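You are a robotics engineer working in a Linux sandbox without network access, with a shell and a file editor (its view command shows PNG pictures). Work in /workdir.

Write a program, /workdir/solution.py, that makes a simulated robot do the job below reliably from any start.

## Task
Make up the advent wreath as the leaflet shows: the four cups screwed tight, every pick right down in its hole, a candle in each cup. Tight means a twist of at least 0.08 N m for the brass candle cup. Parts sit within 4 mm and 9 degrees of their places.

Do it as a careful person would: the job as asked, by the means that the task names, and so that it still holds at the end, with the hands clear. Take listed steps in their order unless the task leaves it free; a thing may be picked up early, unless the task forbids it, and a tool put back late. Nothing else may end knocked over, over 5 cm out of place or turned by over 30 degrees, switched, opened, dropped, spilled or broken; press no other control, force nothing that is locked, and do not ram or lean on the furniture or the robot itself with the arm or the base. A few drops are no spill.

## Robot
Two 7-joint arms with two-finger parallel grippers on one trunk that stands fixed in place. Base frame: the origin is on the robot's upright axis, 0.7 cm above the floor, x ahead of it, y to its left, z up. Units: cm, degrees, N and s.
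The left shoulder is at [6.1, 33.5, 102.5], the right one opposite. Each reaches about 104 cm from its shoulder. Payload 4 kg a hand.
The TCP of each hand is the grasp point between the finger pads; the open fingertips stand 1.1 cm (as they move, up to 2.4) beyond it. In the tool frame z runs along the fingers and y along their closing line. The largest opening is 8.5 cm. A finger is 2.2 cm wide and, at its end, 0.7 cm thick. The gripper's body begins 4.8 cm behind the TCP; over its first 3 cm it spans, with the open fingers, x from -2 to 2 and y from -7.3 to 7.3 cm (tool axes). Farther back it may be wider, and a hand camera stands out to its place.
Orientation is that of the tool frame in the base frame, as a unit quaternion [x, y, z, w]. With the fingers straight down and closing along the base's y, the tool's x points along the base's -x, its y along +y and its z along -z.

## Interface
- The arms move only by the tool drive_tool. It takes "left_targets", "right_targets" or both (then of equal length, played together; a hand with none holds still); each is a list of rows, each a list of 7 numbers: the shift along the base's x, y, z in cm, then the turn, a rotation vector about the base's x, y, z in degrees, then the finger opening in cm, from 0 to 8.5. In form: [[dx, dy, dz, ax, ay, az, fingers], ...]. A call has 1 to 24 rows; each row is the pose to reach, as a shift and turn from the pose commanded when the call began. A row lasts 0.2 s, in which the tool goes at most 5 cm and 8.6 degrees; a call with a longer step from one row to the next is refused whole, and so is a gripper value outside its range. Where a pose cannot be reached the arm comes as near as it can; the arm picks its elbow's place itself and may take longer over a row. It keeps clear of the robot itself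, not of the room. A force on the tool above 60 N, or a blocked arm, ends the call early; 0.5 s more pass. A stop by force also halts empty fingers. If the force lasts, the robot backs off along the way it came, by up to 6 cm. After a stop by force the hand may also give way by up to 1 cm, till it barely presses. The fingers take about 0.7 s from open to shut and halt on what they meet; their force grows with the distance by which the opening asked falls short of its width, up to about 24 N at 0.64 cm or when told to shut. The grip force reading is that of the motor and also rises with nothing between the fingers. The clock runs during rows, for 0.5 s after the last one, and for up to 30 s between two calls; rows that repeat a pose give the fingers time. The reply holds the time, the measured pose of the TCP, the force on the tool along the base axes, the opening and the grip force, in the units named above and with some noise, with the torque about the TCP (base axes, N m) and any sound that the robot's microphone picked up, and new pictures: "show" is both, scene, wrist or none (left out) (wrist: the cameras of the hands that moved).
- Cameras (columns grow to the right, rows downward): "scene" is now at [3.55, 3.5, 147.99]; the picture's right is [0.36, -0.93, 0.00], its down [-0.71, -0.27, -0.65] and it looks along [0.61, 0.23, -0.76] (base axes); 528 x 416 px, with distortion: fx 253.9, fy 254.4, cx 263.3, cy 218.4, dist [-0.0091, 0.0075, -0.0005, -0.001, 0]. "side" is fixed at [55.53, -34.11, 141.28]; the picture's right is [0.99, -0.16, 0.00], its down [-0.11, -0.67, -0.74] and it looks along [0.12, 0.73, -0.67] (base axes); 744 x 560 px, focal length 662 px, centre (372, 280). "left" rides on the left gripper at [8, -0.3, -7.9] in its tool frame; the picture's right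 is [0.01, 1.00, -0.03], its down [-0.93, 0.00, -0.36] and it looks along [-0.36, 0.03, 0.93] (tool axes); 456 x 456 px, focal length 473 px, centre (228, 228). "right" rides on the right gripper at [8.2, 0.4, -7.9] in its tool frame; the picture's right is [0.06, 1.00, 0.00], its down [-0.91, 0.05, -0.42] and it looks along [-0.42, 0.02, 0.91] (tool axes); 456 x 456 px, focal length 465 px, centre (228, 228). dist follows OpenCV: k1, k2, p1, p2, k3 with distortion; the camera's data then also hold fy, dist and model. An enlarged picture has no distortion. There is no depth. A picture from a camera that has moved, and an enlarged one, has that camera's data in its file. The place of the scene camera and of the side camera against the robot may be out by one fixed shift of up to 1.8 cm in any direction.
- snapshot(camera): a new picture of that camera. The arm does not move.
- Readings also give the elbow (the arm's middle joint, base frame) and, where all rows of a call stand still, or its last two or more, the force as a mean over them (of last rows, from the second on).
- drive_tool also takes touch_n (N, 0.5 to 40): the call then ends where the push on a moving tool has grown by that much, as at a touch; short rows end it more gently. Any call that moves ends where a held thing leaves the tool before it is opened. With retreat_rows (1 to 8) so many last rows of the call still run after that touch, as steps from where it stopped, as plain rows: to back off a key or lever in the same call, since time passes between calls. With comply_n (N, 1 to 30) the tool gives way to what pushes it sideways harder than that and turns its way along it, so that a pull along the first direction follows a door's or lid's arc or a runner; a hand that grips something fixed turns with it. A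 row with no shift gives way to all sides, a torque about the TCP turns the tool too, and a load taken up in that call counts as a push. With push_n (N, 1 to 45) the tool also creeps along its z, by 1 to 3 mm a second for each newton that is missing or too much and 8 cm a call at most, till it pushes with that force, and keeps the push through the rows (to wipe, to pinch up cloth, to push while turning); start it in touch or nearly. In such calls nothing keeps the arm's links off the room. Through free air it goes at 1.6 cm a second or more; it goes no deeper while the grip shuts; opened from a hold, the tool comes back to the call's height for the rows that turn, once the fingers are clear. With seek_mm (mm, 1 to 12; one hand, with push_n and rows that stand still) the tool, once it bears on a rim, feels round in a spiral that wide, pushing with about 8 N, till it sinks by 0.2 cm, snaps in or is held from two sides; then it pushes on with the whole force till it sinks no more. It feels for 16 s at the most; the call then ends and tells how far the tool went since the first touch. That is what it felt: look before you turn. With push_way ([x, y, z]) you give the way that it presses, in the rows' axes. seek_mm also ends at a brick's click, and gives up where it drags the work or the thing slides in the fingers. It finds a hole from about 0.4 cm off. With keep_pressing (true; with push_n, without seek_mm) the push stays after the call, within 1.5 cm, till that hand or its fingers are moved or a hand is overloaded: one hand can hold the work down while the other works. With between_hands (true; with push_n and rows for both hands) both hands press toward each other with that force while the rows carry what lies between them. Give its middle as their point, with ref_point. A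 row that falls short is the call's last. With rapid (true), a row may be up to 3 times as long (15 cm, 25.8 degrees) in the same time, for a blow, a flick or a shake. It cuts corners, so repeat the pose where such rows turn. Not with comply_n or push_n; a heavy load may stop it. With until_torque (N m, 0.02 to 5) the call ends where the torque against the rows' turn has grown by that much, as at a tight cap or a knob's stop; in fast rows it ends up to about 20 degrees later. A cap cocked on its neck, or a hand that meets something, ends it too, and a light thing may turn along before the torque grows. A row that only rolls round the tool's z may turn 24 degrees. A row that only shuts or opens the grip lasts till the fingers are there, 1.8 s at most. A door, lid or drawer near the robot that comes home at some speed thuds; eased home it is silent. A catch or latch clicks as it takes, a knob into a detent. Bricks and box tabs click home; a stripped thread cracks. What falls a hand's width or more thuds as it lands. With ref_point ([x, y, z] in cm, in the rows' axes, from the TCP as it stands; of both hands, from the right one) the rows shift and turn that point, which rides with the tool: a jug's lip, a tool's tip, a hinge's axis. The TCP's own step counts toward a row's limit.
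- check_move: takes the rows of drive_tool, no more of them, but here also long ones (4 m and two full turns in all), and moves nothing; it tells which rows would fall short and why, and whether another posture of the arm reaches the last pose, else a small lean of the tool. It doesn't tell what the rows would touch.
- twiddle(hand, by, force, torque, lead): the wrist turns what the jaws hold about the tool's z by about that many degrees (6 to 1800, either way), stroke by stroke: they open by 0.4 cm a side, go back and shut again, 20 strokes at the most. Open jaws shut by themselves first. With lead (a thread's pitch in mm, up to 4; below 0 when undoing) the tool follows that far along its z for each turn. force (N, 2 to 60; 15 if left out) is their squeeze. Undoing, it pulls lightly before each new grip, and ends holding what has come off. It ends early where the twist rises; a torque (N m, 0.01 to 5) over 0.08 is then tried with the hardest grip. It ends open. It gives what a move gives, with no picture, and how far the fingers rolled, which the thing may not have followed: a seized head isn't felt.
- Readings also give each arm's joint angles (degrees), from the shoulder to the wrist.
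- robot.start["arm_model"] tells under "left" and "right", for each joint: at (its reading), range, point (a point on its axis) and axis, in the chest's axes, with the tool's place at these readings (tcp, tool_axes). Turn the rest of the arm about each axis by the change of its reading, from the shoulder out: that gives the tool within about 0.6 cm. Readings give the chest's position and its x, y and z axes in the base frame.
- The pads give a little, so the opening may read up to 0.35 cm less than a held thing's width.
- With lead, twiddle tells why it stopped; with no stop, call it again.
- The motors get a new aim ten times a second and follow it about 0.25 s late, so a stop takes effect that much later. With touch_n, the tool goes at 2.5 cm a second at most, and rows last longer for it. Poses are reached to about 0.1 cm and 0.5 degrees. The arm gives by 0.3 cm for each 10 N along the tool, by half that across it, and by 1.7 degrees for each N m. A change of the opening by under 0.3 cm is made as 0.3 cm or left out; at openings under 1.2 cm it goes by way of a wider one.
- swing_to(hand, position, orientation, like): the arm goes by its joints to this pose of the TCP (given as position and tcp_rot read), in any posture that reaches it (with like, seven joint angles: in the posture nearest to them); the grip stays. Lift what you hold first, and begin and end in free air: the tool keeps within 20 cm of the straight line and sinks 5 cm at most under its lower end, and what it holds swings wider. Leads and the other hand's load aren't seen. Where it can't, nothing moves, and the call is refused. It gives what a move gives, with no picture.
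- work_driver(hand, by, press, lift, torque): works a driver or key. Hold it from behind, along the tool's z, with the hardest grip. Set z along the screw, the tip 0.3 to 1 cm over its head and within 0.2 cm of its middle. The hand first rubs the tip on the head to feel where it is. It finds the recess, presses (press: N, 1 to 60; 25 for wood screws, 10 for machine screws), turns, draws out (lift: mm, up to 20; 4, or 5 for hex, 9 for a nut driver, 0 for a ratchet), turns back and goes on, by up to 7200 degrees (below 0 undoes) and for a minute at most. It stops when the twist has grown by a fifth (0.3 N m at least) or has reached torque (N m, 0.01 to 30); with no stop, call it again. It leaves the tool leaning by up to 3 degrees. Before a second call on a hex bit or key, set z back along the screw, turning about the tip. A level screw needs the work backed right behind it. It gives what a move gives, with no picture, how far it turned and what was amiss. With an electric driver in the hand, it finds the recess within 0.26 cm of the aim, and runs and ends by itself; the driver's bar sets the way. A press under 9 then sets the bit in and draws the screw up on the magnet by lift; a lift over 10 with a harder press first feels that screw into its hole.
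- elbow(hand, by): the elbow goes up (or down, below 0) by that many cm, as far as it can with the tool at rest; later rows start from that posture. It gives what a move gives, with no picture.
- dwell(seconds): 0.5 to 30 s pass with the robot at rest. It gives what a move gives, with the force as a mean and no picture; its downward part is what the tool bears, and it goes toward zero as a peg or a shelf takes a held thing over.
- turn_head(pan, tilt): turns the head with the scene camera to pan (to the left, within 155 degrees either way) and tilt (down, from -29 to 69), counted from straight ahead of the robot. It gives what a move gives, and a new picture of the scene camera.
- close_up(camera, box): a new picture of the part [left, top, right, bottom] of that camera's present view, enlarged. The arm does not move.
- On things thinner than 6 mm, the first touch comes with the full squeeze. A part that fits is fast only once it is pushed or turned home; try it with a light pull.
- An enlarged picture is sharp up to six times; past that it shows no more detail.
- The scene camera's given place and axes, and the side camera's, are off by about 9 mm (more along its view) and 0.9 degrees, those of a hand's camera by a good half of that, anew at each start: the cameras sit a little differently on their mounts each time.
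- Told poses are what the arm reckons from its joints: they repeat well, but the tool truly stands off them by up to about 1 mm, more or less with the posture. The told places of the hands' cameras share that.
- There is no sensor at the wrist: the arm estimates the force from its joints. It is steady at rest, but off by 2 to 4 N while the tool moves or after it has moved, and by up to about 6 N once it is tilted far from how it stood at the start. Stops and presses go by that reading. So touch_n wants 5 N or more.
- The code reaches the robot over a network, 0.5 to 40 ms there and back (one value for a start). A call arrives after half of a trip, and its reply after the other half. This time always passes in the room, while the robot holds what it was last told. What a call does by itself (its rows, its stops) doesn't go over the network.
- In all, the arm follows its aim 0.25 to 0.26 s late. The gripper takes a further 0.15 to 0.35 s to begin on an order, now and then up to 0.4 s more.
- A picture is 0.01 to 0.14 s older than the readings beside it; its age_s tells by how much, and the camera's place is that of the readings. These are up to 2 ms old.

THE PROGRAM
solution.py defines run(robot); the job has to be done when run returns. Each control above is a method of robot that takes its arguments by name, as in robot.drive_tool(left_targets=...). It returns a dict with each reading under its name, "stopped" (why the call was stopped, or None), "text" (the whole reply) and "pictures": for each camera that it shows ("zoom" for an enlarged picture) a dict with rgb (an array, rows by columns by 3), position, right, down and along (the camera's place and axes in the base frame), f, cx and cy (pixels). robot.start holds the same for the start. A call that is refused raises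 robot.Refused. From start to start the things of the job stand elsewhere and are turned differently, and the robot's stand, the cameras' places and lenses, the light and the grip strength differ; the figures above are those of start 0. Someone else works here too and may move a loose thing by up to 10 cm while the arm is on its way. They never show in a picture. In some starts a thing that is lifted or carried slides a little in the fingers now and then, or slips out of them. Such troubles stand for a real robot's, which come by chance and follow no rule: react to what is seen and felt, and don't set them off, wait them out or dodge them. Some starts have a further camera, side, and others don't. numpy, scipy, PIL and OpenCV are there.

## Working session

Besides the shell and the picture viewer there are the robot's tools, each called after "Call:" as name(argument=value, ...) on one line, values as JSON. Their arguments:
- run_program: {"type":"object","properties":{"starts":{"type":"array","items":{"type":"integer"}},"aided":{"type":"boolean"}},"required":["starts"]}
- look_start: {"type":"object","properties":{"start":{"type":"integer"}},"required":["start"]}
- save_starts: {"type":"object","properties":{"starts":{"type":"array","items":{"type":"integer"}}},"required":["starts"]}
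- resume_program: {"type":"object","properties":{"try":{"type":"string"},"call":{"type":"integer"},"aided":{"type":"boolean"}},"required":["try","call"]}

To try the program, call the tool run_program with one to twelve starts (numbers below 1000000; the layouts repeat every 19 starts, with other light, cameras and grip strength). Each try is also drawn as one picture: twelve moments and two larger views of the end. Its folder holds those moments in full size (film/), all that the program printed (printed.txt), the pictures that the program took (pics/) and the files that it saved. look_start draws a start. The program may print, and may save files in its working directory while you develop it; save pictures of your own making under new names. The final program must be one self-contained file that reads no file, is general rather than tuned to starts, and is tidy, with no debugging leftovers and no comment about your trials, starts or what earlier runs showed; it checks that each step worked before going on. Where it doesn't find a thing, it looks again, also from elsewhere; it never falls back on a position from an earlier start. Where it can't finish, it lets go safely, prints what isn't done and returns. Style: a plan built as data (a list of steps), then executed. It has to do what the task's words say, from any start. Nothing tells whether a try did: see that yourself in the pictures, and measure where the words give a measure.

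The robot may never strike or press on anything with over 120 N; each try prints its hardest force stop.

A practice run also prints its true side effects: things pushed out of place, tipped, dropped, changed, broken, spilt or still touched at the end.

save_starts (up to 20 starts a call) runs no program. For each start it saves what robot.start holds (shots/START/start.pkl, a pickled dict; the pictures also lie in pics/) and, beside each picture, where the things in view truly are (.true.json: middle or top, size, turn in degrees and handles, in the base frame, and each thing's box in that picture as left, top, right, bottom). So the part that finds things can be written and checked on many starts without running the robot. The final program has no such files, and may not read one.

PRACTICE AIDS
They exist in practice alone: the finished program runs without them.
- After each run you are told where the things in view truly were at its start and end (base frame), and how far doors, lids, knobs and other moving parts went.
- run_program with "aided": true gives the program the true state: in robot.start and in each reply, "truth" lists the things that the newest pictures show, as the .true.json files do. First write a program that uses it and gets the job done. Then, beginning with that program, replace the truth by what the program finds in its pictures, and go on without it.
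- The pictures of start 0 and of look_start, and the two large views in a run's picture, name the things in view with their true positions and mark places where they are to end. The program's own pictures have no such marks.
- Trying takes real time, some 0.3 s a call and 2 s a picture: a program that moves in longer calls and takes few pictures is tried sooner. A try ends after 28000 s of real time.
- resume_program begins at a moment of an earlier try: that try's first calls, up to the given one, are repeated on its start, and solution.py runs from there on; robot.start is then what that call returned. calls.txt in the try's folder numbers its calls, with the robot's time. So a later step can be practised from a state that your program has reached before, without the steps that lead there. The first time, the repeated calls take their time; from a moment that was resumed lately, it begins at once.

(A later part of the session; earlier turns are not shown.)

```bash
cd /workdir && cat src/b2_slice.py src/b3_parts.py
```

```text
# ---------------------------------------------------------------- seeing the slice
def warm_patches(view):
    """The pixels of the largest wood-coloured patches."""
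    warmth = np.float32(view.rgb[..., 0]) - view.rgb[..., 2]
    small = cv2.resize(warmth, None, fx=0.25, fy=0.25, interpolation=cv2.INTER_AREA)
    patches = blurred(small, 0.01 * view.focal) - blurred(small, 0.05 * view.focal)
    return 4 * peaks(patches, 0.025 * view.focal, 3) + 1.5


def dark_dots(view, diameter):
    """The middles of dark spots, about that many pixels wide, on plain wood."""
    grey = blurred(view.rgb[..., 0], 0.08 * diameter)
    ground = cv2.medianBlur(np.uint8(grey), int(3.5 * diameter) | 1) + 1.0
    shade = np.float32(grey / ground)
    _, labels, stats, middles = cv2.connectedComponentsWithStats(np.uint8(shade < 0.6))
    dots = []
    for label in np.nonzero(abs(np.log(stats[:, 4] / (0.6 * diameter ** 2))) < 1.1)[0]:
        rim = middles[label] + circle(0.95 * diameter + 1.5, 24)[:, :2]
        around, colour = sample(grey, rim), sample(view.rgb, rim).mean(axis=0)
        rows, columns = np.nonzero(cv2.dilate(np.uint8(labels == label), disc(5)))
        if around.min() > 0.6 * around.max() and colour[0] > 1.05 * colour[2]:
            weight = ramp(shade[rows, columns], 0.75, 0.3)
            dots.append(np.average(np.c_[columns, rows], axis=0, weights=weight))
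    return np.reshape(dots, (-1, 2))


def as_complex(points):
    return points[..., 0] + 1j * points[..., 1]


def pattern_fits(seen, pattern):
    """Each way to lay two points of a flat pattern on two seen points, turning and scaling it.

    Points are complex numbers. Returns, for each way, the pattern's origin, its factor
    and how many of its points then lie on a seen one."""
    first, second = np.triu_indices(len(seen), 1)
    one, other = np.nonzero(1 - np.eye(len(pattern)))
    factor = np.divide.outer(seen[first] - seen[second], pattern[one] - pattern[other])
    origin = (seen[first, None] - factor * pattern[one]).ravel()
    factor = factor.ravel()
    gaps = abs((origin[:, None] + np.outer(factor, pattern))[..., None] - seen)
    misses = gaps.min(axis=-1, initial=np.inf) / abs(factor)[:, None]
    return origin, factor, ramp(misses, 0.6, 0.1).sum(axis=1)


def spot_slice(view, near):
    """The slice, told by its eight holes and taken to be of nominal size, or None."""
    dots = dark_dots(view, 2 * HOLE_RADIUS * view.pixels_per_cm(near))[:40]
    seen = as_complex(view.on_level(dots, near[2]))
    origin, factor, hits = pattern_fits(seen, as_complex(Slice(np.zeros(3), 0.0, 1.0).holes))
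    hits[abs(np.log(abs(factor))) > 0.35] = 0
    if hits.max(initial=0) < 6:
        return None
    origin, factor = origin[hits.argmax()], factor[hits.argmax()]
    offset = np.array([origin.real, origin.imag, near[2]]) - view.pose.place
    return Slice(view.pose.place + offset / abs(factor), np.degrees(np.angle(factor)), 1.0)


def sight_holes(view, guess):
    """Which holes of the bare slice show at which pixels: (numbers, pixels), or None."""
    spotted = spot_slice(view, guess.centre)
    if spotted is None:
        return None
    holes = replace(spotted, yaw=guess.yaw + wrap(spotted.yaw - guess.yaw, 90.0)).holes
    resolution = view.pixels_per_cm(guess.centre)
    dots = dark_dots(view, 2 * HOLE_RADIUS * resolution)
    gaps = norm(view.project(holes)[:, None] - dots)
    numbers = np.nonzero(gaps.min(axis=1) < 0.5 * resolution)[0]
    return numbers, dots[gaps.argmin(axis=1)[numbers]]


def adjust(sightings, guess):
    """Fits the slice and the camera's true seat on its hand to holes seen from several sides.

    Returns the slice, the camera's correction and the pixels of misfit that are left."""
    def unpack(x):
        return Slice(x[:3], x[3], x[4]), Pose(x[5:8], turn(x[8:]))

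    def misfit(x):
        wood, correction = unpack(x)
        errors = [replace(view, pose=view.pose @ correction).project(wood.holes[numbers]) - pixels
                  for view, numbers, pixels in sightings]
        return np.concatenate([np.vstack(errors).ravel(), x[5:], [10 * (x[4] - 1)]])

    start = np.r_[guess.centre, guess.yaw, guess.scale, np.zeros(6)]
    fit = least_squares(misfit, start, loss="soft_l1", x_scale="jac")
    return (*unpack(fit.x), np.percentile(abs(fit.fun), 90))


def wood_colour(views, wood):
    points = np.vstack([wood.centre + circle(wood.scale * r, 120) for r in (4, 5, 6, 9.7)])
    return np.median(np.vstack([sample(view.rgb, view.project(points))[view.shows(points)]
                                for view in views]), axis=0)


def realigned(wood, marks, seen, focus):
    """The slice, moved so that its marks lie on seen points, and how many of them then do.

    The marks near the focus count most."""
    marks, seen, focus = (as_complex(points - wood.centre) for points in (marks, seen, focus))
    origin, factor, hits = pattern_fits(seen, marks)
    hits[(abs(abs(factor) - 1) > 0.05) | (abs(np.angle(factor)) > np.pi / 4) | (hits < 2.7)] = 0
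    unmoved = np.sum(abs(marks[:, None] - seen).min(axis=1, initial=np.inf) < 0.8)
    if hits.max(initial=0) > unmoved:
        gaps = abs((origin[hits.argmax()] + factor[hits.argmax()] * marks)[:, None] - seen)
    elif unmoved:
        gaps = abs(marks[:, None] - seen)
    else:
        return wood, 0
    paired = gaps.min(axis=1) < 0.8
    marks, seen = marks[paired], seen[gaps.argmin(axis=1)[paired]]
    angle = np.angle(1 + np.vdot(marks - marks.mean(), seen - seen.mean()))
    shift = np.average(seen - np.exp(1j * angle) * marks, weights=1 / (4 + abs(marks - focus) ** 2))
    centre = wood.centre + [shift.real, shift.imag, 0]
    return Slice(centre, wood.yaw + np.degrees(angle), wood.scale), len(marks)


def find_leaflet(views, wood):
    """The middle of the leaflet's lower edge, with the x axis pointing away from the slice."""
    azimuths = azimuth_of(wood.centre) + np.arange(-90, 90, 2.0)
    back = heading(azimuths)[:, None, None]
    points = (np.r_[wood.centre[:2], wood.table_height]
              + np.arange(wood.radius + 1, 30, 0.5)[:, None, None] * back
              + np.arange(-34, 35, 2.0)[:, None] * np.cross(UP, back))
    edge = sum(view.shows(points) * (view.amount("paper", points + 0.7 * back) - 0.2
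                                     - view.amount("paper", points - 0.7 * back)) for view in views)
    count = int(LEAFLET_WIDTH / 2)
    totals = np.lib.stride_tricks.sliding_window_view(edge, count, axis=-1).sum(axis=-1)
    totals -= 0.5 * abs(np.linspace(-1, 1, totals.shape[-1]))
    i, j, k = np.unravel_index(totals.argmax(), totals.shape)
    if totals.max() < 4:
        return None
    return Pose(points[i, j, k + count // 2], turn(azimuths[i] * UP))

# ---------------------------------------------------------------- seeing the parts
# The ways in which a fit may move a part: each is a shift and a turn.
SLIDE = [(1, 0, 0, 0, 0, 0), (0, 1, 0, 0, 0, 0)]
RISE = [(0, 0, 0.7, 0, 0, 0)]
LEAN = [(0, 0, 0, 25, 0, 0), (0, 0, 0, 0, 25, 0), (0, 0, 0, 0, 0, 25)]


def pieces_in_view(view, part):
    """Each piece's material and surface, nearest first; an upright part's lowest is hidden."""
    pieces = [(material, part.rings(32, steps).reshape(-1, 3))
              for material, steps in part.pieces[int(part.upright):]]
    return pieces[::-1] if (view.pose.place - part.middle) @ part.axis > 0 else pieces


def outline(view, part):
    """The part's edges in the picture, piece by piece: (material, points, outward directions)."""
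    nearer = []
    for material, cloud in pieces_in_view(view, part):
        order = cv2.convexHull(np.float32(view.project(cloud)), returnPoints=False).ravel()
        corners = cloud[np.r_[order, order[0]]] - view.pose.place
        sides = unit(np.cross(corners[1:], corners[:-1]))
        lengths = np.r_[0, np.cumsum(norm(np.diff(unit(corners), axis=0)) * norm(corners[1:]))]
        at = np.arange(0.05, lengths[-1], 0.2)
        rays = np.stack([np.interp(at, lengths, values) for values in corners.T], -1)
        shown = view.shows(rays + view.pose.place)
        for other in nearer:
            shown &= (rays @ other.T).max(axis=1) > 0.03
        nearer.append(sides)
        if shown.any():
            outward = sides[np.searchsorted(lengths, at[shown]) - 1]
            yield material, rays[shown] + view.pose.place, outward


def match(view, material, points, outward, width):
    """How much the picture looks like an edge of that material at each point, up to 2.

    Silver mirrors its surroundings at its rim, so its colour counts for little."""
    on = view.project(points)
    step = view.project(points + width * outward) - on
    right, down = np.moveaxis(unit(step), -1, 0)
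    grain, stuff = sample(view.grain, on), view.stuff[material]
    change = sample(stuff, on - step) - sample(stuff, on + step)
    return (grain[..., 0] * (right ** 2 - down ** 2) + grain[..., 1] * 2 * right * down
            + change * (0.2 if material == "silver" else 1.0))


def fitted(part, views, ways, reaches=(0.6, 0.4, 0.25, 0.15, 0.1, 0.06)):
    """The part, moved in those ways till its edges match the pictures."""
    scatter = np.random.default_rng(0).normal(size=(100, len(ways)))
    scatter = np.vstack([scatter, -scatter])
    for reach in reaches:
        shifts, leans = np.hsplit(reach * scatter @ ways, 2)
        leans = leans - np.outer(leans @ part.axis, part.axis)
        scores = -1e-3 * norm(scatter)
        for view in views:
            for material, points, outward in outline(view, part):
                moved = (points - part.middle) @ turn(-leans) + part.middle + shifts[:, None]
                scores += match(view, material, moved, outward, 0.1 + 0.7 * reach).sum(axis=1)
        best = np.argsort(-scores)[:4]
        shift, lean = shifts[best].mean(axis=0), leans[best].mean(axis=0)
        part = part.moved(Pose(shift, np.eye(3)).turned(lean, part.middle + shift))
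    return part


def coverage(view, part):
    """The area of the part's picture in square cm, and how much of it shows the right material."""
    free, sums = view.clear > 0, np.zeros(2)
    for material, cloud in pieces_in_view(view, part):
        mask = free & (view.mask([cloud]) > 0)
        sums += np.count_nonzero(mask), view.stuff[material][mask].sum()
        free &= ~mask
    return sums / view.pixels_per_cm(part.middle) ** 2


def edge_support(view, part):
    """The length of the part's edges in the picture in cm, and the sum of their match."""
    matches = np.concatenate([match(view, *piece, 0.2) for piece in outline(view, part)] + [[0]])
    return 0.2 * np.array([len(matches), matches.sum()])


def sharpness(views, part):
    """The mean match of the part's edges."""
    length, matched = np.sum([edge_support(view, part) for view in views], axis=0)
    return matched / length


def merit(views, part):
    """How well the part, just so, accounts for the pictures."""
    total = 0.0
    for view in views:
        total += coverage(view, part) @ [-1, 2] + edge_support(view, part) @ [-0.5, 1]
        if part.kind == "boxwood":
            berries = np.vdot(view.mask([part.skin()]), view.stuff["wax"])
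            facing = unit(view.pose.place - part.middle) @ part.axis
            total += 3 * facing * (min(berries / view.pixels_per_cm(part.middle) ** 2, 1.5) - 0.7)
    return total / len(views)


def glitter(view, point):
    """How much fine bright detail there is round the point, and how bright its brightest is."""
    size = view.pixels_per_cm(point)
    blue = cv2.getRectSubPix(view.tones, (int(2 * size),) * 2, tuple(view.project(point)))[..., 2]
    detail = cv2.morphologyEx(blue, cv2.MORPH_TOPHAT, disc(size))
    return np.percentile(detail, 97), np.percentile(blue, 98)


def glitters_like(kind, views, point):
    """Balls and cones are both grey: a ball has a glint, a cone has many pale tips."""
    if kind not in ("ball", "cone"):
        return True
    detail, glint = np.mean([glitter(view, point) for view in views], axis=0)
    return detail > 0.35 and (glint > 0.4 * detail - 0.14) == (kind == "ball")


def in_sight(view, part):
    return view.shows(part.rings(8, part.pieces[-1][1])).mean() > 0.8


def is_there(views, part):
    area, right = np.sum([coverage(view, part) for view in views], axis=0)
    return right > 0.4 * area and sharpness(views, part) > (0.35 if part.kind == "ball" else 0.6)


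def roundness(view, radius):
    """How well a circle of so many pixels round each pixel follows the picture's edges."""
    down, right = np.mgrid[-int(radius) - 3:int(radius) + 4, -int(radius) - 3:int(radius) + 4]
    ring = ramp(abs(np.hypot(right, down) / radius - 0.95), 0.12, 0.0)
    doubled = 2 * np.arctan2(down, right)
    return sum(cv2.filter2D(view.grain[..., i] * view.clear, -1, ring * wave(doubled) / ring.sum())
               for i, wave in enumerate((np.cos, np.sin)))


def blobs(view, part):
    """The pixels at which a part like this one, about as far away, may be."""
    radius = part.profile[:, 1].max() * view.pixels_per_cm(part.middle)
    stuff = view.stuff[part.pieces[-1][0]] * view.clear
    amount = blurred(stuff, 0.4 * radius)
    likeness = amount - cv2.blur(stuff, (int(5 * radius),) * 2) + roundness(view, radius)
    return peaks(np.where((amount > 0.4) & (likeness > 0.55), likeness, 0), radius, 10)


def rested(part, view, pixel, levels):
    """The part on the pixel's ray, in each way that it can rest on one of the levels."""
    lowest = part.skin()[:, 2].min()
    anchors = [part.at(h) for h in (2.0, 4.5, 7.0, 9.5)] if part.kind == "candle" else [part.middle]
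    return [replace(part, foot=part.foot - anchor + view.on_level(pixel, level + anchor[2] - lowest))
            for level, anchor in product(levels, anchors)]


def recognise(views, like, pixel, levels):
    """The part of that kind at this pixel of the first view, or None.

    It is taken to stand upright unless another posture fits clearly better."""
    def placed(axis):
        return max(rested(replace(like, axis=axis), views[0], pixel, levels),
                   key=lambda part: sum(coverage(view, part) @ [-0.4, 1] for view in views))

    ways, worth = SLIDE + RISE * (len(views) > 1), partial(merit, views)
    best = fitted(placed(UP), views, ways)
    if len(views) > 1 or sharpness(views, best) < 1.15:
        axes = [turn(circle(tilt, 12)) @ UP for tilt in SHAPES[like.kind].rests]
        rough = sorted((fitted(placed(axis), views, ways + LEAN, (0.5, 0.3))
                        for axis in np.vstack(axes)), key=worth)
        other = max((fitted(part, views, ways + LEAN) for part in rough[-3:] + [best]), key=worth)
        if worth(other) > worth(best) + 2.5:
            best = other
    if is_there(views, best) and glitters_like(best.kind, views, best.middle):
        return best
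    return None
```

```bash
cd /workdir && cat src/b4_bench.py src/c_arm.py
```

```text
# ---------------------------------------------------------------- the things on the table
class Bench:
    """What is known of the slice, the parts, their racks and the leaflet."""

    def __init__(self, wood):
        self.slice = wood
        self.leaflet = None
        self.loose = []         # the parts that are in no seat
        self.filled = []        # the seats that hold their part
        self.spare_spots = []   # places on the table that a part can be put down on
        cells = np.mgrid[-50:50:0.5, -50:50:0.5].T
        self.map_points = wood.centre[:2] + cells
        self.rack_map = np.zeros(cells.shape[:2], np.float32)
        self.rack_distance = self.rack_map + 50

    @property
    def seated(self):
        return [self.slice.seated(seat) for seat in self.filled]

    def lacks(self, kind):
        """Whether fewer parts of that kind are known than the wreath takes."""
        known = [part.kind for part in self.loose + self.filled]
        return known.count(kind) < [seat.kind for seat in CUPS + PICKS + CANDLES].count(kind)

    def forget(self, part):
        """Drops the loose parts that are where this one is."""
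        self.loose = [other for other in self.loose if part.distance(other.middle) > 0.5]

    def add(self, part):
        self.forget(part)
        self.loose.append(part)

    # ---- room
    def leaflet_distance(self, points):
        """How far the points are from the leaflet and from the wall behind it."""
        if self.leaflet is None:
            return np.full(points.shape[:-1], np.inf)
        back, side, up = np.moveaxis(self.leaflet.inverse().apply(points), -1, 0)
        lean = np.radians(LEAFLET_LEAN)
        sheet = np.maximum(up * np.sin(lean) - back * np.cos(lean), abs(side) - LEAFLET_WIDTH / 2)
        return np.minimum(sheet, LEAFLET_HEIGHT * np.tan(lean) + 3 - back)

    def clearance(self, points, ignore=None):
        """The least room round each cloud of points."""
        wood, height = self.slice, points[..., 2]
        from_racks = sample(self.rack_distance, 2 * (points[..., :2] - self.map_points[0, 0]))
        room = np.min([
            self.leaflet_distance(points) - 0.7,
            height - wood.table_height + 0.5,
            cylinder_distance(norm((points - wood.centre)[..., :2]), height, wood.radius,
                              0, wood.centre[2] - 0.5),
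            cylinder_distance(from_racks, height, 0.3, 0, wood.table_height + RACK_HEIGHT - 0.5),
        ], axis=0)
        for part in self.loose + self.seated:
            near = norm(points - part.middle) < 12
            if near.any() and not (ignore and norm(part.middle - ignore.middle) < 1.5):
                room[near] = np.minimum(room[near], part.distance(points[near]))
        return room.min(axis=-1)

    # ---- learning from pictures
    def note(self, view):
        """Takes in the loose parts and the racks that the picture shows."""
        wood = self.slice
        self.loose = [part for part in self.loose
                      if not in_sight(view, part) or coverage(view, part) @ [-0.25, 1] > 0]
        taken = view.mask(part.skin() for part in self.seated)
        for kind in SHAPES:
            like = Part(kind, wood.scale, view.on_level(view.centre, wood.table_height))
            for pixel in blobs(view, like):
                spot = view.on_level(pixel, wood.centre[2])
                if taken[int(pixel[1]), int(pixel[0])] or not glitters_like(kind, [view], spot):
                    continue
                level = wood.centre[2] if wood.is_under(spot) else wood.table_height + 0.3
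                part = recognise([view], like, pixel, [level])
                if part and in_sight(view, part) and self.leaflet_distance(part.middle) > 0:
                    taken |= view.mask([part.skin()])
                    self.add(part)
        self.note_racks(view, view.clear * (1 - taken))

    def note_racks(self, view, bare):
        top = np.full(self.rack_map.shape, self.slice.table_height + RACK_HEIGHT)
        pixels = view.project(np.dstack([self.map_points, top]))
        news = sample(view.stuff["rack"], pixels) - 0.5 - self.rack_map
        self.rack_map += 0.5 * sample(bare, pixels) * news
        racks = cv2.morphologyEx(np.uint8(self.rack_map > 0), cv2.MORPH_OPEN, disc(3))
        self.rack_distance = np.minimum(cv2.distanceTransform(1 - racks, cv2.DIST_L2, 5), 100) / 2

    def marks(self):
        """The points that tell how the slice lies: its empty holes, its cups and its boxwood."""
        seats = [seat for seat in PICKS if seat not in self.filled or seat.kind == "boxwood"]
        seats += [seat for seat in CUPS if seat in self.filled]
        return np.array([self.slice.at(seat.radius, seat.angle) for seat in seats])

    def marks_seen(self, view, near):
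        dots = dark_dots(view, 2 * HOLE_RADIUS * view.pixels_per_cm(near))[:30]
        seen = list(view.on_level(dots, self.slice.centre[2]))
        for kind in ("cup", "boxwood"):
            guesses = [part for part in self.seated if part.kind == kind]
            for like in guesses[:1]:
                guesses += [rested(like, view, pixel, [like.foot[2]])[0]
                            for pixel in blobs(view, like)]
            for part in (fitted(guess, [view], SLIDE) for guess in guesses):
                new = all(norm((part.foot - other)[:2]) > 1.5 for other in seen)
                if new and in_sight(view, part) and sharpness([view], part) > 0.6:
                    seen.append(part.foot)
        return np.reshape(seen, (-1, 3))

    def relocate(self, view, focus):
        """Brings the slice's place up to date; tells whether the picture showed enough of it."""
        marks = self.marks()
        wood, count = realigned(self.slice, marks, self.marks_seen(view, focus), focus)
        enough = count >= max(1, 0.4 * view.shows(marks).sum())
        if enough:
            self.slice = wood
        return enough

    def holds(self, seat, part):
        """Whether the part stands right in that seat."""
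        miss = part.middle - self.slice.seated(seat).middle
        return angle_between(part.axis, UP) < 9 and norm(miss[:2]) < 0.45 and abs(miss[2]) < 0.6

    def shows_filled(self, view, seat):
        part = fitted(self.slice.seated(seat), [view], SLIDE)
        return is_there([view], part) and self.holds(seat, part)

# ---------------------------------------------------------------- one arm
class Arm:
    """Moves one hand and takes pictures with its camera."""

    def __init__(self, robot, name, readings):
        self.robot, self.name, self.readings = robot, name, readings
        self.side = 1 if name == "left" else -1
        chest = Pose(np.array(readings["chest position"]), np.array(readings["chest axes"]).T)
        self.shoulder = chest.apply(np.array(readings["arm_model"][name]["point"][1]))
        self.home = Pose(self.shoulder + [30, 0, 3], tool_axes(0, 5))
        self.aim = self.pose    # the pose that was last commanded
        self.opening = MAX_OPENING
        self.load = None        # the held part, in the tool frame
        picture = View.of(readings["pictures"][name])
        self.lens = replace(picture, pose=self.pose.inverse() @ picture.pose)
        self.correction = Pose(np.zeros(3), np.eye(3))
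        self.wood_colour = None

    # ---- readings
    def reading(self, key):
        return np.array(self.readings[f"{self.name}_{key}"])

    @property
    def pose(self):
        axes = Rotation.from_quat(self.reading("tcp_rot")).as_matrix()
        return Pose(self.reading("position"), axes)

    @property
    def width(self):
        return float(self.reading("width"))

    @property
    def held(self):
        return self.load.moved(self.pose)

    def bulk(self):
        """Points on the hand and on what it holds, in the tool frame."""
        points = hand_points(max(self.opening, self.width))
        return np.vstack([points, self.load.skin()]) if self.load else points

    def call(self, control, **arguments):
        try:
            reply = getattr(self.robot, control)(**arguments)
        except self.robot.Refused as refusal:
            raise Setback(f"{control} was refused: {refusal}") from refusal
        self.readings.update(reply)
        return reply

    # ---- reach
    def bearing(self, point):
        return azimuth_of(point - self.shoulder)

    def lean_and_twist(self, pose):
        """The tool's lean from straight down, and its camera's azimuth before that lean.

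        The azimuth is counted so that it never passes the stop of the last joint."""
        lean = swing(-UP, pose.axes[:, 2])
        bearing = self.bearing(pose.wrist)
        return lean, bearing + wrap(azimuth_of(turn(-lean) @ pose.axes[:, 0]) - bearing)

    def posture(self, pose):
        """Joint angles that give about this pose with the elbow up."""
        span = pose.wrist - self.shoulder
        length = np.clip(norm(span), NEAREST_WRIST, UPPER_ARM + FOREARM - 0.1)
        at_shoulder, at_elbow = np.degrees(np.arccos([
            (UPPER_ARM ** 2 + length ** 2 - FOREARM ** 2) / (2 * UPPER_ARM * length),
            (length ** 2 - UPPER_ARM ** 2 - FOREARM ** 2) / (2 * UPPER_ARM * FOREARM)]))
        raised, bearing = angle_between(span, UP) - at_shoulder, azimuth_of(span)
        pitch = np.degrees(np.arctan2(pose.axes[:, 2] @ heading(bearing), pose.axes[2, 2])) % 360
        twist = self.lean_and_twist(pose)[1] - bearing
        return np.array([-self.side * bearing, raised, 0.0, at_elbow, 0.0,
                         pitch - raised - at_elbow, -self.side * twist])

    def strain(self, pose):
        """How awkward the pose is for the arm; infinite if it is out of reach."""
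        span = pose.wrist - self.shoulder
        lean = angle_between(pose.axes[:, 2], -UP)
        if not (NEAREST_WRIST < norm(span) < FARTHEST_WRIST and span[0] > 18 and lean < 62):
            return np.inf
        bend, twist = self.posture(pose)[5:]
        if abs(bend) > 108 or abs(twist) > 150:
            return np.inf
        stretch = max(norm(span) - FARTHEST_WRIST + 5, NEAREST_WRIST + 5 - norm(span), 0)
        return (twist / 60) ** 2 * (1 + lean / 15) + (lean / 28) ** 2 + (stretch / 4) ** 2

    def leaned_into_reach(self, pose, pivot):
        """The pose, leaned about the pivot as far as it takes to bring the wrist within reach."""
        step = np.cross(heading(self.bearing(pivot)), UP)
        for _ in range(45):
            if norm(pose.wrist - self.shoulder) < FARTHEST_WRIST + 0.5:
                break
            pose = pose.turned(step, pivot)
        return pose

    # ---- moves
    def line(self, start, end, step=4.5):
        """Poses from start to end, close enough together for one row each."""
        (lean0, twist0), (lean1, twist1) = self.lean_and_twist(start), self.lean_and_twist(end)
        angle = norm(lean1 - lean0) + abs(twist1 - twist0)
        count = int(np.ceil(max(norm(end.place - start.place) / step, angle / 8, 1)))
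        return [Pose(start.place + t * (end.place - start.place),
                     turn(lean0 + t * (lean1 - lean0)) @ tool_axes(twist0 + t * (twist1 - twist0)))
                for t in np.arange(1, count + 1) / count]

    def follow(self, poses, **options):
        """Drives through the poses; returns why it stopped early, or an empty text."""
        for first in range(0, len(poses), 24):
            batch = poses[first:first + 24]
            rows = [[*map(float, pose.place - self.aim.place),
                     *map(float, rotvec_of(pose.axes @ self.aim.axes.T)), float(self.opening)]
                    for pose in batch]
            reply = self.call("drive_tool", **{f"{self.name}_targets": rows}, **options)
            stopped = reply["stopped"] or ""
            self.aim = self.pose if stopped or "push_n" in options else batch[-1]
            if self.load and ("left the tool" in stopped or self.width < 0.5 * self.load.width):
                kind, self.load = self.load.kind, None
                raise Setback(f"the {kind} slipped out of the fingers")
            if stopped:
                return stopped
        return ""

    def move(self, *waypoints, step=4.5):
        """Goes through free air by way of the waypoints, and checks that the hand got there."""
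        corners = [self.aim, *waypoints]
        poses = [pose for a, b in zip(corners, waypoints) for pose in self.line(a, b, step)]
        stopped = self.follow(poses + poses[-1:])
        self.aim = self.pose
        miss = waypoints[-1].inverse() @ self.pose
        if stopped or norm(miss.place) > 1.0 or norm(rotvec_of(miss.axes)) > 4:
            raise Setback(f"the {self.name} hand fell short ({stopped or 'out of reach'})")

    def raised(self, pose, by):
        return self.leaned_into_reach(pose.shifted(by * UP), pose.place + by * UP)

    def feel(self, end, step):
        """Goes toward the pose until something is touched; tells whether it was."""
        return bool(self.follow(self.line(self.aim, end, step), touch_n=7))

    def press_down(self, force):
        self.follow([self.aim] * 8, push_n=force, push_way=[0, 0, -1])

    def fingers(self, opening):
        self.opening = min(opening, MAX_OPENING)
        if self.follow([self.aim]) and self.follow([self.aim]):
            raise Setback(f"the {self.name} fingers were stopped")

    def let_go(self):
        """Opens the fingers a little and lifts them off."""
        self.load = None
        self.fingers(self.width + 1.0)
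        self.move(self.raised(self.pose, 5.5), step=2)

    def swing_home(self):
        self.call("swing_to", hand=self.name, position=self.home.place.tolist(),
                  orientation=Rotation.from_matrix(self.home.axes).as_quat().tolist(),
                  like=self.posture(self.home).tolist())
        self.aim = self.pose

    # ---- pictures
    def camera(self, pose):
        return pose @ self.lens.pose @ self.correction

    def viewpoint(self, target, distance, axes):
        """The tool's pose with these axes that has the target in the middle of the picture."""
        return Pose(target - self.camera(Pose(np.zeros(3), axes)).apply(distance * UP), axes)

    def view_from(self, pose):
        """The camera as it is at that pose of the tool, with what hides part of its picture."""
        clouds = [*finger_points(self.width), *([self.load.skin()] if self.load else [])]
        return replace(self.lens, pose=self.camera(pose), wood=self.wood_colour,
                       hand=tuple(pose.apply(cloud) for cloud in clouds))

    def picture(self):
        return View.of(self.call("snapshot", camera=self.name)["pictures"][self.name])

    def look(self):
        picture = self.picture()
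        return replace(self.view_from(self.pose), rgb=picture.rgb,
                       pose=picture.pose @ self.correction)
```

```bash
cd /workdir && cat src/d_grips.py dev/wrap.py
```

```text
# ---------------------------------------------------------------- choosing grips and viewpoints
@dataclass(frozen=True)
class Transfer:
    """A way to take a part with one hand and to bring it to its goal."""
    cost: float
    arm: Arm
    take: Pose
    give: Pose
    goal: Part


def grip_pose(part, azimuth, tilt):
    """The tool holding the part, with its fingers leaning by the tilt from the part's axis."""
    axes = turn(swing(UP, part.axis)) @ tool_axes(azimuth, tilt)
    point, inset = part.middle, 1.3 if part.kind == "candle" else 1.0
    if part.kind == "cup":
        inset = 0.7
        over_flange = 0.2 + abs(part.axis @ axes) @ [1.1, 0, inset]
        point = part.at(FLANGE_HEIGHT) + over_flange * part.axis
    fingertip = point[2] + inset * axes[2, 2] - 1.1 * abs(axes[2, 0])
    off_ground = 0 if part.upright else max(0, part.skin()[:, 2].min() + 0.35 - fingertip)
    return Pose(point + off_ground * UP - axes[:, 2] * (fingertip_reach(part.width) - inset), axes)


def room_for(bench, poses, part, opening):
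    """The room round the hand as it comes down to each of the poses to grip the part."""
    points = np.array([pose.apply(hand_points(opening)) for pose in poses])
    return bench.clearance(np.hstack([points, points + 2 * UP]), part)


def best_grip(bench, arm, part, tilt, opening):
    """The cost and the pose of the handiest grip with that tilt."""
    step = 10.0 if abs(part.axis[2]) > 0.8 else 180.0
    poses = [grip_pose(part, azimuth_of(part.axis) + a, tilt) for a in np.arange(0, 360, step)]
    options = [(max(arm.strain(pose), arm.strain(pose.shifted(6 * UP))), pose) for pose in poses]
    best = (np.inf, None)
    for strain, pose in sorted(options, key=lambda option: option[0]):
        if strain >= best[0]:
            break
        room = room_for(bench, [pose], part, opening)[0]
        cost = strain + 60 * max(0, 0.8 - room) ** 2
        if room > 0.1 and cost < best[0]:
            best = (cost, pose)
    return best


def plan_transfer(bench, arms, part, goal, tilts=range(-55, 56, 5)):
    """The handiest way to bring the part to its goal, or None."""
    best = None
    if bench.clearance(goal.skin() + 1.5 * UP * goal.upright, part) < -0.3 and goal.kind != "candle":
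        return None
    for tilt, arm in product(sorted(tilts, key=abs), arms):
        base = (tilt / 28) ** 2 * (1 if tilt >= 0 else 2) * goal.upright
        if best and base > best.cost:
            continue
        taking, take = best_grip(bench, arm, part, tilt, part.width + 1.6)
        giving, give = best_grip(bench, arm, goal, tilt, part.width + 1.0) if take else (0, None)
        if give and not (best and best.cost < base + taking + giving):
            best = Transfer(base + taking + giving, arm, take, give, goal)
    return best


def plan_regrip(bench, arms, part, goal):
    """A way to put the part down so that it can then be brought to its goal, or None."""
    axes = [UP] if part.kind in ("cup", "candle") else []
    lying = turn(SHAPES[part.kind].rests[0] * np.cross(UP, circle(1.0, 12))) @ UP
    axes += sorted(lying, key=lambda axis: axis @ goal.foot)[:7]
    for axis, spot in product(axes, bench.spare_spots):
        rest = replace(part, foot=spot - 0.6 * part.profile[-1, 0] * axis, axis=axis)
        rest.foot[2] += spot[2] - rest.rings(32)[..., 2].min()
        first = plan_transfer(bench, arms, part, rest, range(-170, 171, 10))
        if first and plan_transfer(bench, arms, rest, goal):
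            return first
    return None


def plan_strokes(bench, arms, cup):
    """The arm, its grip, and the angle through which it can turn the cup in one stroke."""
    options = []
    for arm, tilt in product(arms, range(0, 46, 5)):
        widest = 130 if tilt <= 10 else 70
        angles = np.arange(-widest, widest + 1, 10.0)
        poses = [grip_pose(cup, arm.bearing(cup.foot) + angle, tilt) for angle in angles]
        free = room_for(bench, poses, cup, cup.width + 2.0) > 0.4
        free &= [np.isfinite(arm.strain(pose.shifted(2 * unit(pose.wrist - arm.shoulder))))
                 and np.isfinite(arm.strain(pose.shifted(5 * UP))) for pose in poses]
        start = angles[~free & (angles >= 0)].min(initial=widest + 10) - 10
        end = angles[~free & (angles <= 0)].max(initial=-widest - 10) + 10
        if start - end >= 40:
            cost = 600 / (start - end) + (tilt / 20) ** 2
            options.append((cost, arm, poses[list(angles).index(start)], start - end))
    if not options:
        raise Setback("there is no room to turn the cup")
    return min(options, key=lambda option: option[0])[1:]


def first_clear(bench, arm, options, room):
    """The clear poses among the (cost, pose) options, the cheapest first."""
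    for cost, pose in sorted(options, key=lambda option: option[0]):
        if np.isfinite(cost) and bench.clearance(pose.apply(arm.bulk())) > room:
            yield pose


def plan_view(bench, arm, target, distance, other=None):
    """A pose from which the hand looks down at the target; well apart from the other view."""
    options = []
    for aside, tilt, roll in product(range(-60, 61, 30), range(-16, 57, 8), range(-90, 91, 45)):
        pose = arm.viewpoint(target, distance, tool_axes(arm.bearing(target) + aside, tilt, roll))
        way = arm.camera(pose).axes[:, 2]
        cost = (angle_between(way, -UP) / (25 if other else 10)) ** 2 + 0.5 * arm.strain(pose)
        if other:
            cost += ((angle_between(way, other.pose.axes[:, 2]) - 32) / 7) ** 2
        options.append((cost, pose))
    return next(first_clear(bench, arm, options, 2.0), None)


def plan_sighting(bench, arm, pose, target):
    """A pose near this one from which the camera sees the target past the held part."""
    options = []
    for offset in product(range(-3, 7, 3), range(-6, 7, 2), range(6, 23, 2)):
        there = Pose(target - pose.axes @ offset, pose.axes)
        way = there.place - pose.place
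        options.append((way[2] + 0.3 * norm(way), arm.leaned_into_reach(there, target)))
    for there in first_clear(bench, arm, options, 1.2):
        in_view = arm.view_from(there).shows(target + np.vstack([circle(2.4, 8), circle(1, 4)]))
        if in_view.all() and np.isfinite(arm.strain(there)):
            return there
    raise Setback("the seat cannot be seen past the held part")


class Search:
    """Keeps the odds of where a seat truly is, as an offset from where it was seen."""

    def __init__(self, along, lever):
        """A part that swings in the fingers takes its foot along that way, by that lever."""
        cells = np.mgrid[-1.2:1.21:0.04, -1.2:1.21:0.04].T
        self.offsets = np.dstack([cells, np.zeros(cells.shape[:2])])
        local = self.offsets @ np.array([along, np.cross(UP, along)]).T
        self.odds = sum(share / np.prod(spread) * np.exp(-0.5 * norm(local / spread) ** 2)
                        for share, spread in ((0.7, (0.12, 0.1)), (0.15, (0.3, 0.3)),
                                              (0.15, (0.15 + 0.06 * lever, 0.12))))

    def likeliest(self):
        catch = blurred(self.odds, 1.5)
        return self.offsets[np.unravel_index(catch.argmax(), catch.shape)]

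    def missed(self, offset):
        self.odds *= 1 - 0.93 * np.exp(-(norm((self.offsets - offset)[..., :2]) / 0.12) ** 4)


# ======== dev wrapper
import pickle as _pk, time as _tm, traceback as _tb, builtins as _bi
np.set_printoptions(precision=2,suppress=True,linewidth=200)
_NOTES=[]; _P=[None]
def _note(*a):
    _NOTES.append('%4d %6.1f '%(_P[0].n,_P[0].t)+' '.join(str(x) for x in a))
def print(*a):
    _note('PRINT',*a); _bi.print(_P[0].n,*[str(x)[:110] for x in a])
def _fmt(x):
    if isinstance(x,Part): return f'{x.kind}{x.foot}'+('' if x.axis[2]>.9999 else f'<{angle_between(x.axis,UP):.0f}@{azimuth_of(x.axis):.0f}')
    if isinstance(x,Transfer): return f'T({x.cost:.1f} {x.arm.name} {_fmt(x.take)} {_fmt(x.give)})'
    if isinstance(x,Pose): return f'{x.place}l{angle_between(x.axes[:,2],-UP):.0f}@{azimuth_of(x.axes[:,2]):.0f}c{azimuth_of(x.axes[:,0]):.0f}'
    if isinstance(x,Arm): return x.name
    if isinstance(x,(tuple,list)): return '('+' '.join(_fmt(y) for y in x)+')'
    if isinstance(x,(View,Bench,Job)) or callable(x) or (isinstance(x,np.ndarray) and x.size>6): return ''
    if isinstance(x,float): return f'{x:.2f}'
    return str(x)
def _trace(owner,name,extra=None):
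    f=owner[name] if isinstance(owner,dict) else getattr(owner,name)
    def g(*a,**k):
        t=_tm.process_time(); n=_P[0].n
        try: r=f(*a,**k)
        except Setback as e: _note(name,_fmt(a),'FAILED'); raise
        _note(name,_fmt(a),'->',_fmt(r),extra(*a) if extra else '','calls',_P[0].n-n,'cpu %.1f'%(_tm.process_time()-t)); return r
    owner.__setitem__(name,g) if isinstance(owner,dict) else setattr(owner,name,g)
_sl=lambda b:f'slice {b.slice.centre} {b.slice.yaw:.1f} {b.slice.scale:.3f}'
for _n in ('plan_regrip','plan_strokes'): _trace(globals(),_n)
for _n in ('inspect','put_down','tighten','place','recover'): _trace(Job,_n)
_trace(Job,'gauge_slice',lambda j,*a:_sl(j.bench)); _trace(Job,'find_slice',lambda j:_sl(j.bench))
_trace(Job,'survey',lambda j:_fmt(j.bench.leaflet)+_fmt(j.bench.loose))
_trace(Job,'take',lambda j,p,*a:f'{j.arm.name} w {j.arm.width/p.width:.2f}')
_trace(Job,'insert',lambda j,s,*a:f'off {j.arm.held.foot-j.bench.slice.seated(s).foot} f {j.arm.reading("ft_force")}')
_trace(Bench,'relocate',lambda b,*a:_sl(b)); _trace(Arm,'swing_home')
class _Proxy:
    def __init__(s,r):
        s._r=r; s.start=r.start; s.Refused=r.Refused; s.n=0; s.t=0; s.job=None
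        s._log=[dict(name='start',args={},reply=s._slim(r.start),mark={},stack=[])]
    def _slim(s,r): return {k:({c:{a:(cv2.imencode('.png',np.asarray(b))[1].tobytes() if a=='rgb' else b) for a,b in p.items()} for c,p in v.items()} if k=='pictures' else v) for k,v in r.items() if k!='arm_model' or '_log' not in s.__dict__}
    def _state(s):
        j=s.job; P=lambda p:(p.kind,p.scale,p.foot,p.axis)
        if not j or not j.bench: return {}
        b=j.bench; a=j.arm
        return dict(slice=(b.slice.centre,b.slice.yaw,b.slice.scale),loose=[P(p) for p in b.loose],filled=[(x.kind,x.angle) for x in b.filled],leaflet=b.leaflet and (b.leaflet.place,b.leaflet.axes),arm=a.name,load=a.load and P(a.load),corr=(a.correction.place,a.correction.axes),wood=a.wood_colour,aim=(a.aim.place,a.aim.axes))
    def __getattr__(s,name):
        f=getattr(s._r,name)
        def call(**k):
            s.n+=1; st=[x.name for x in _tb.extract_stack()[4:-2] if x.name!='g']; m=s._state()
            k=_meddle(s,name,k,st)
            try: r=f(**k)
            except s.Refused as e:
                s._log.append(dict(name=name,args=k,reply={'refused':str(e)},mark=m,stack=st)); raise
            s.t=r.get('time_s',s.t); s._log.append(dict(name=name,args=k,reply=s._slim(r),mark=m,stack=st)); r.pop('truth',None); return r
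        return call
def _meddle(s,name,k,st): return k
_init=Job.__init__
def _i(self,robot): _init(self,robot); robot.job=self
Job.__init__=_i
_run=run
def run(robot):
    p=_P[0]=_Proxy(robot); t=_tm.time()
    try: _run(p)
    except Exception: _bi.print('CRASH',_tb.format_exc()[-900:])
    finally:
        _pk.dump(p._log,open('log.pkl','wb')); open('notes.txt','w').write('\n'.join(_NOTES)+'\n'); _bi.print('real %.0f cpu %.0f'%(_tm.time()-t,_tm.process_time()))
```

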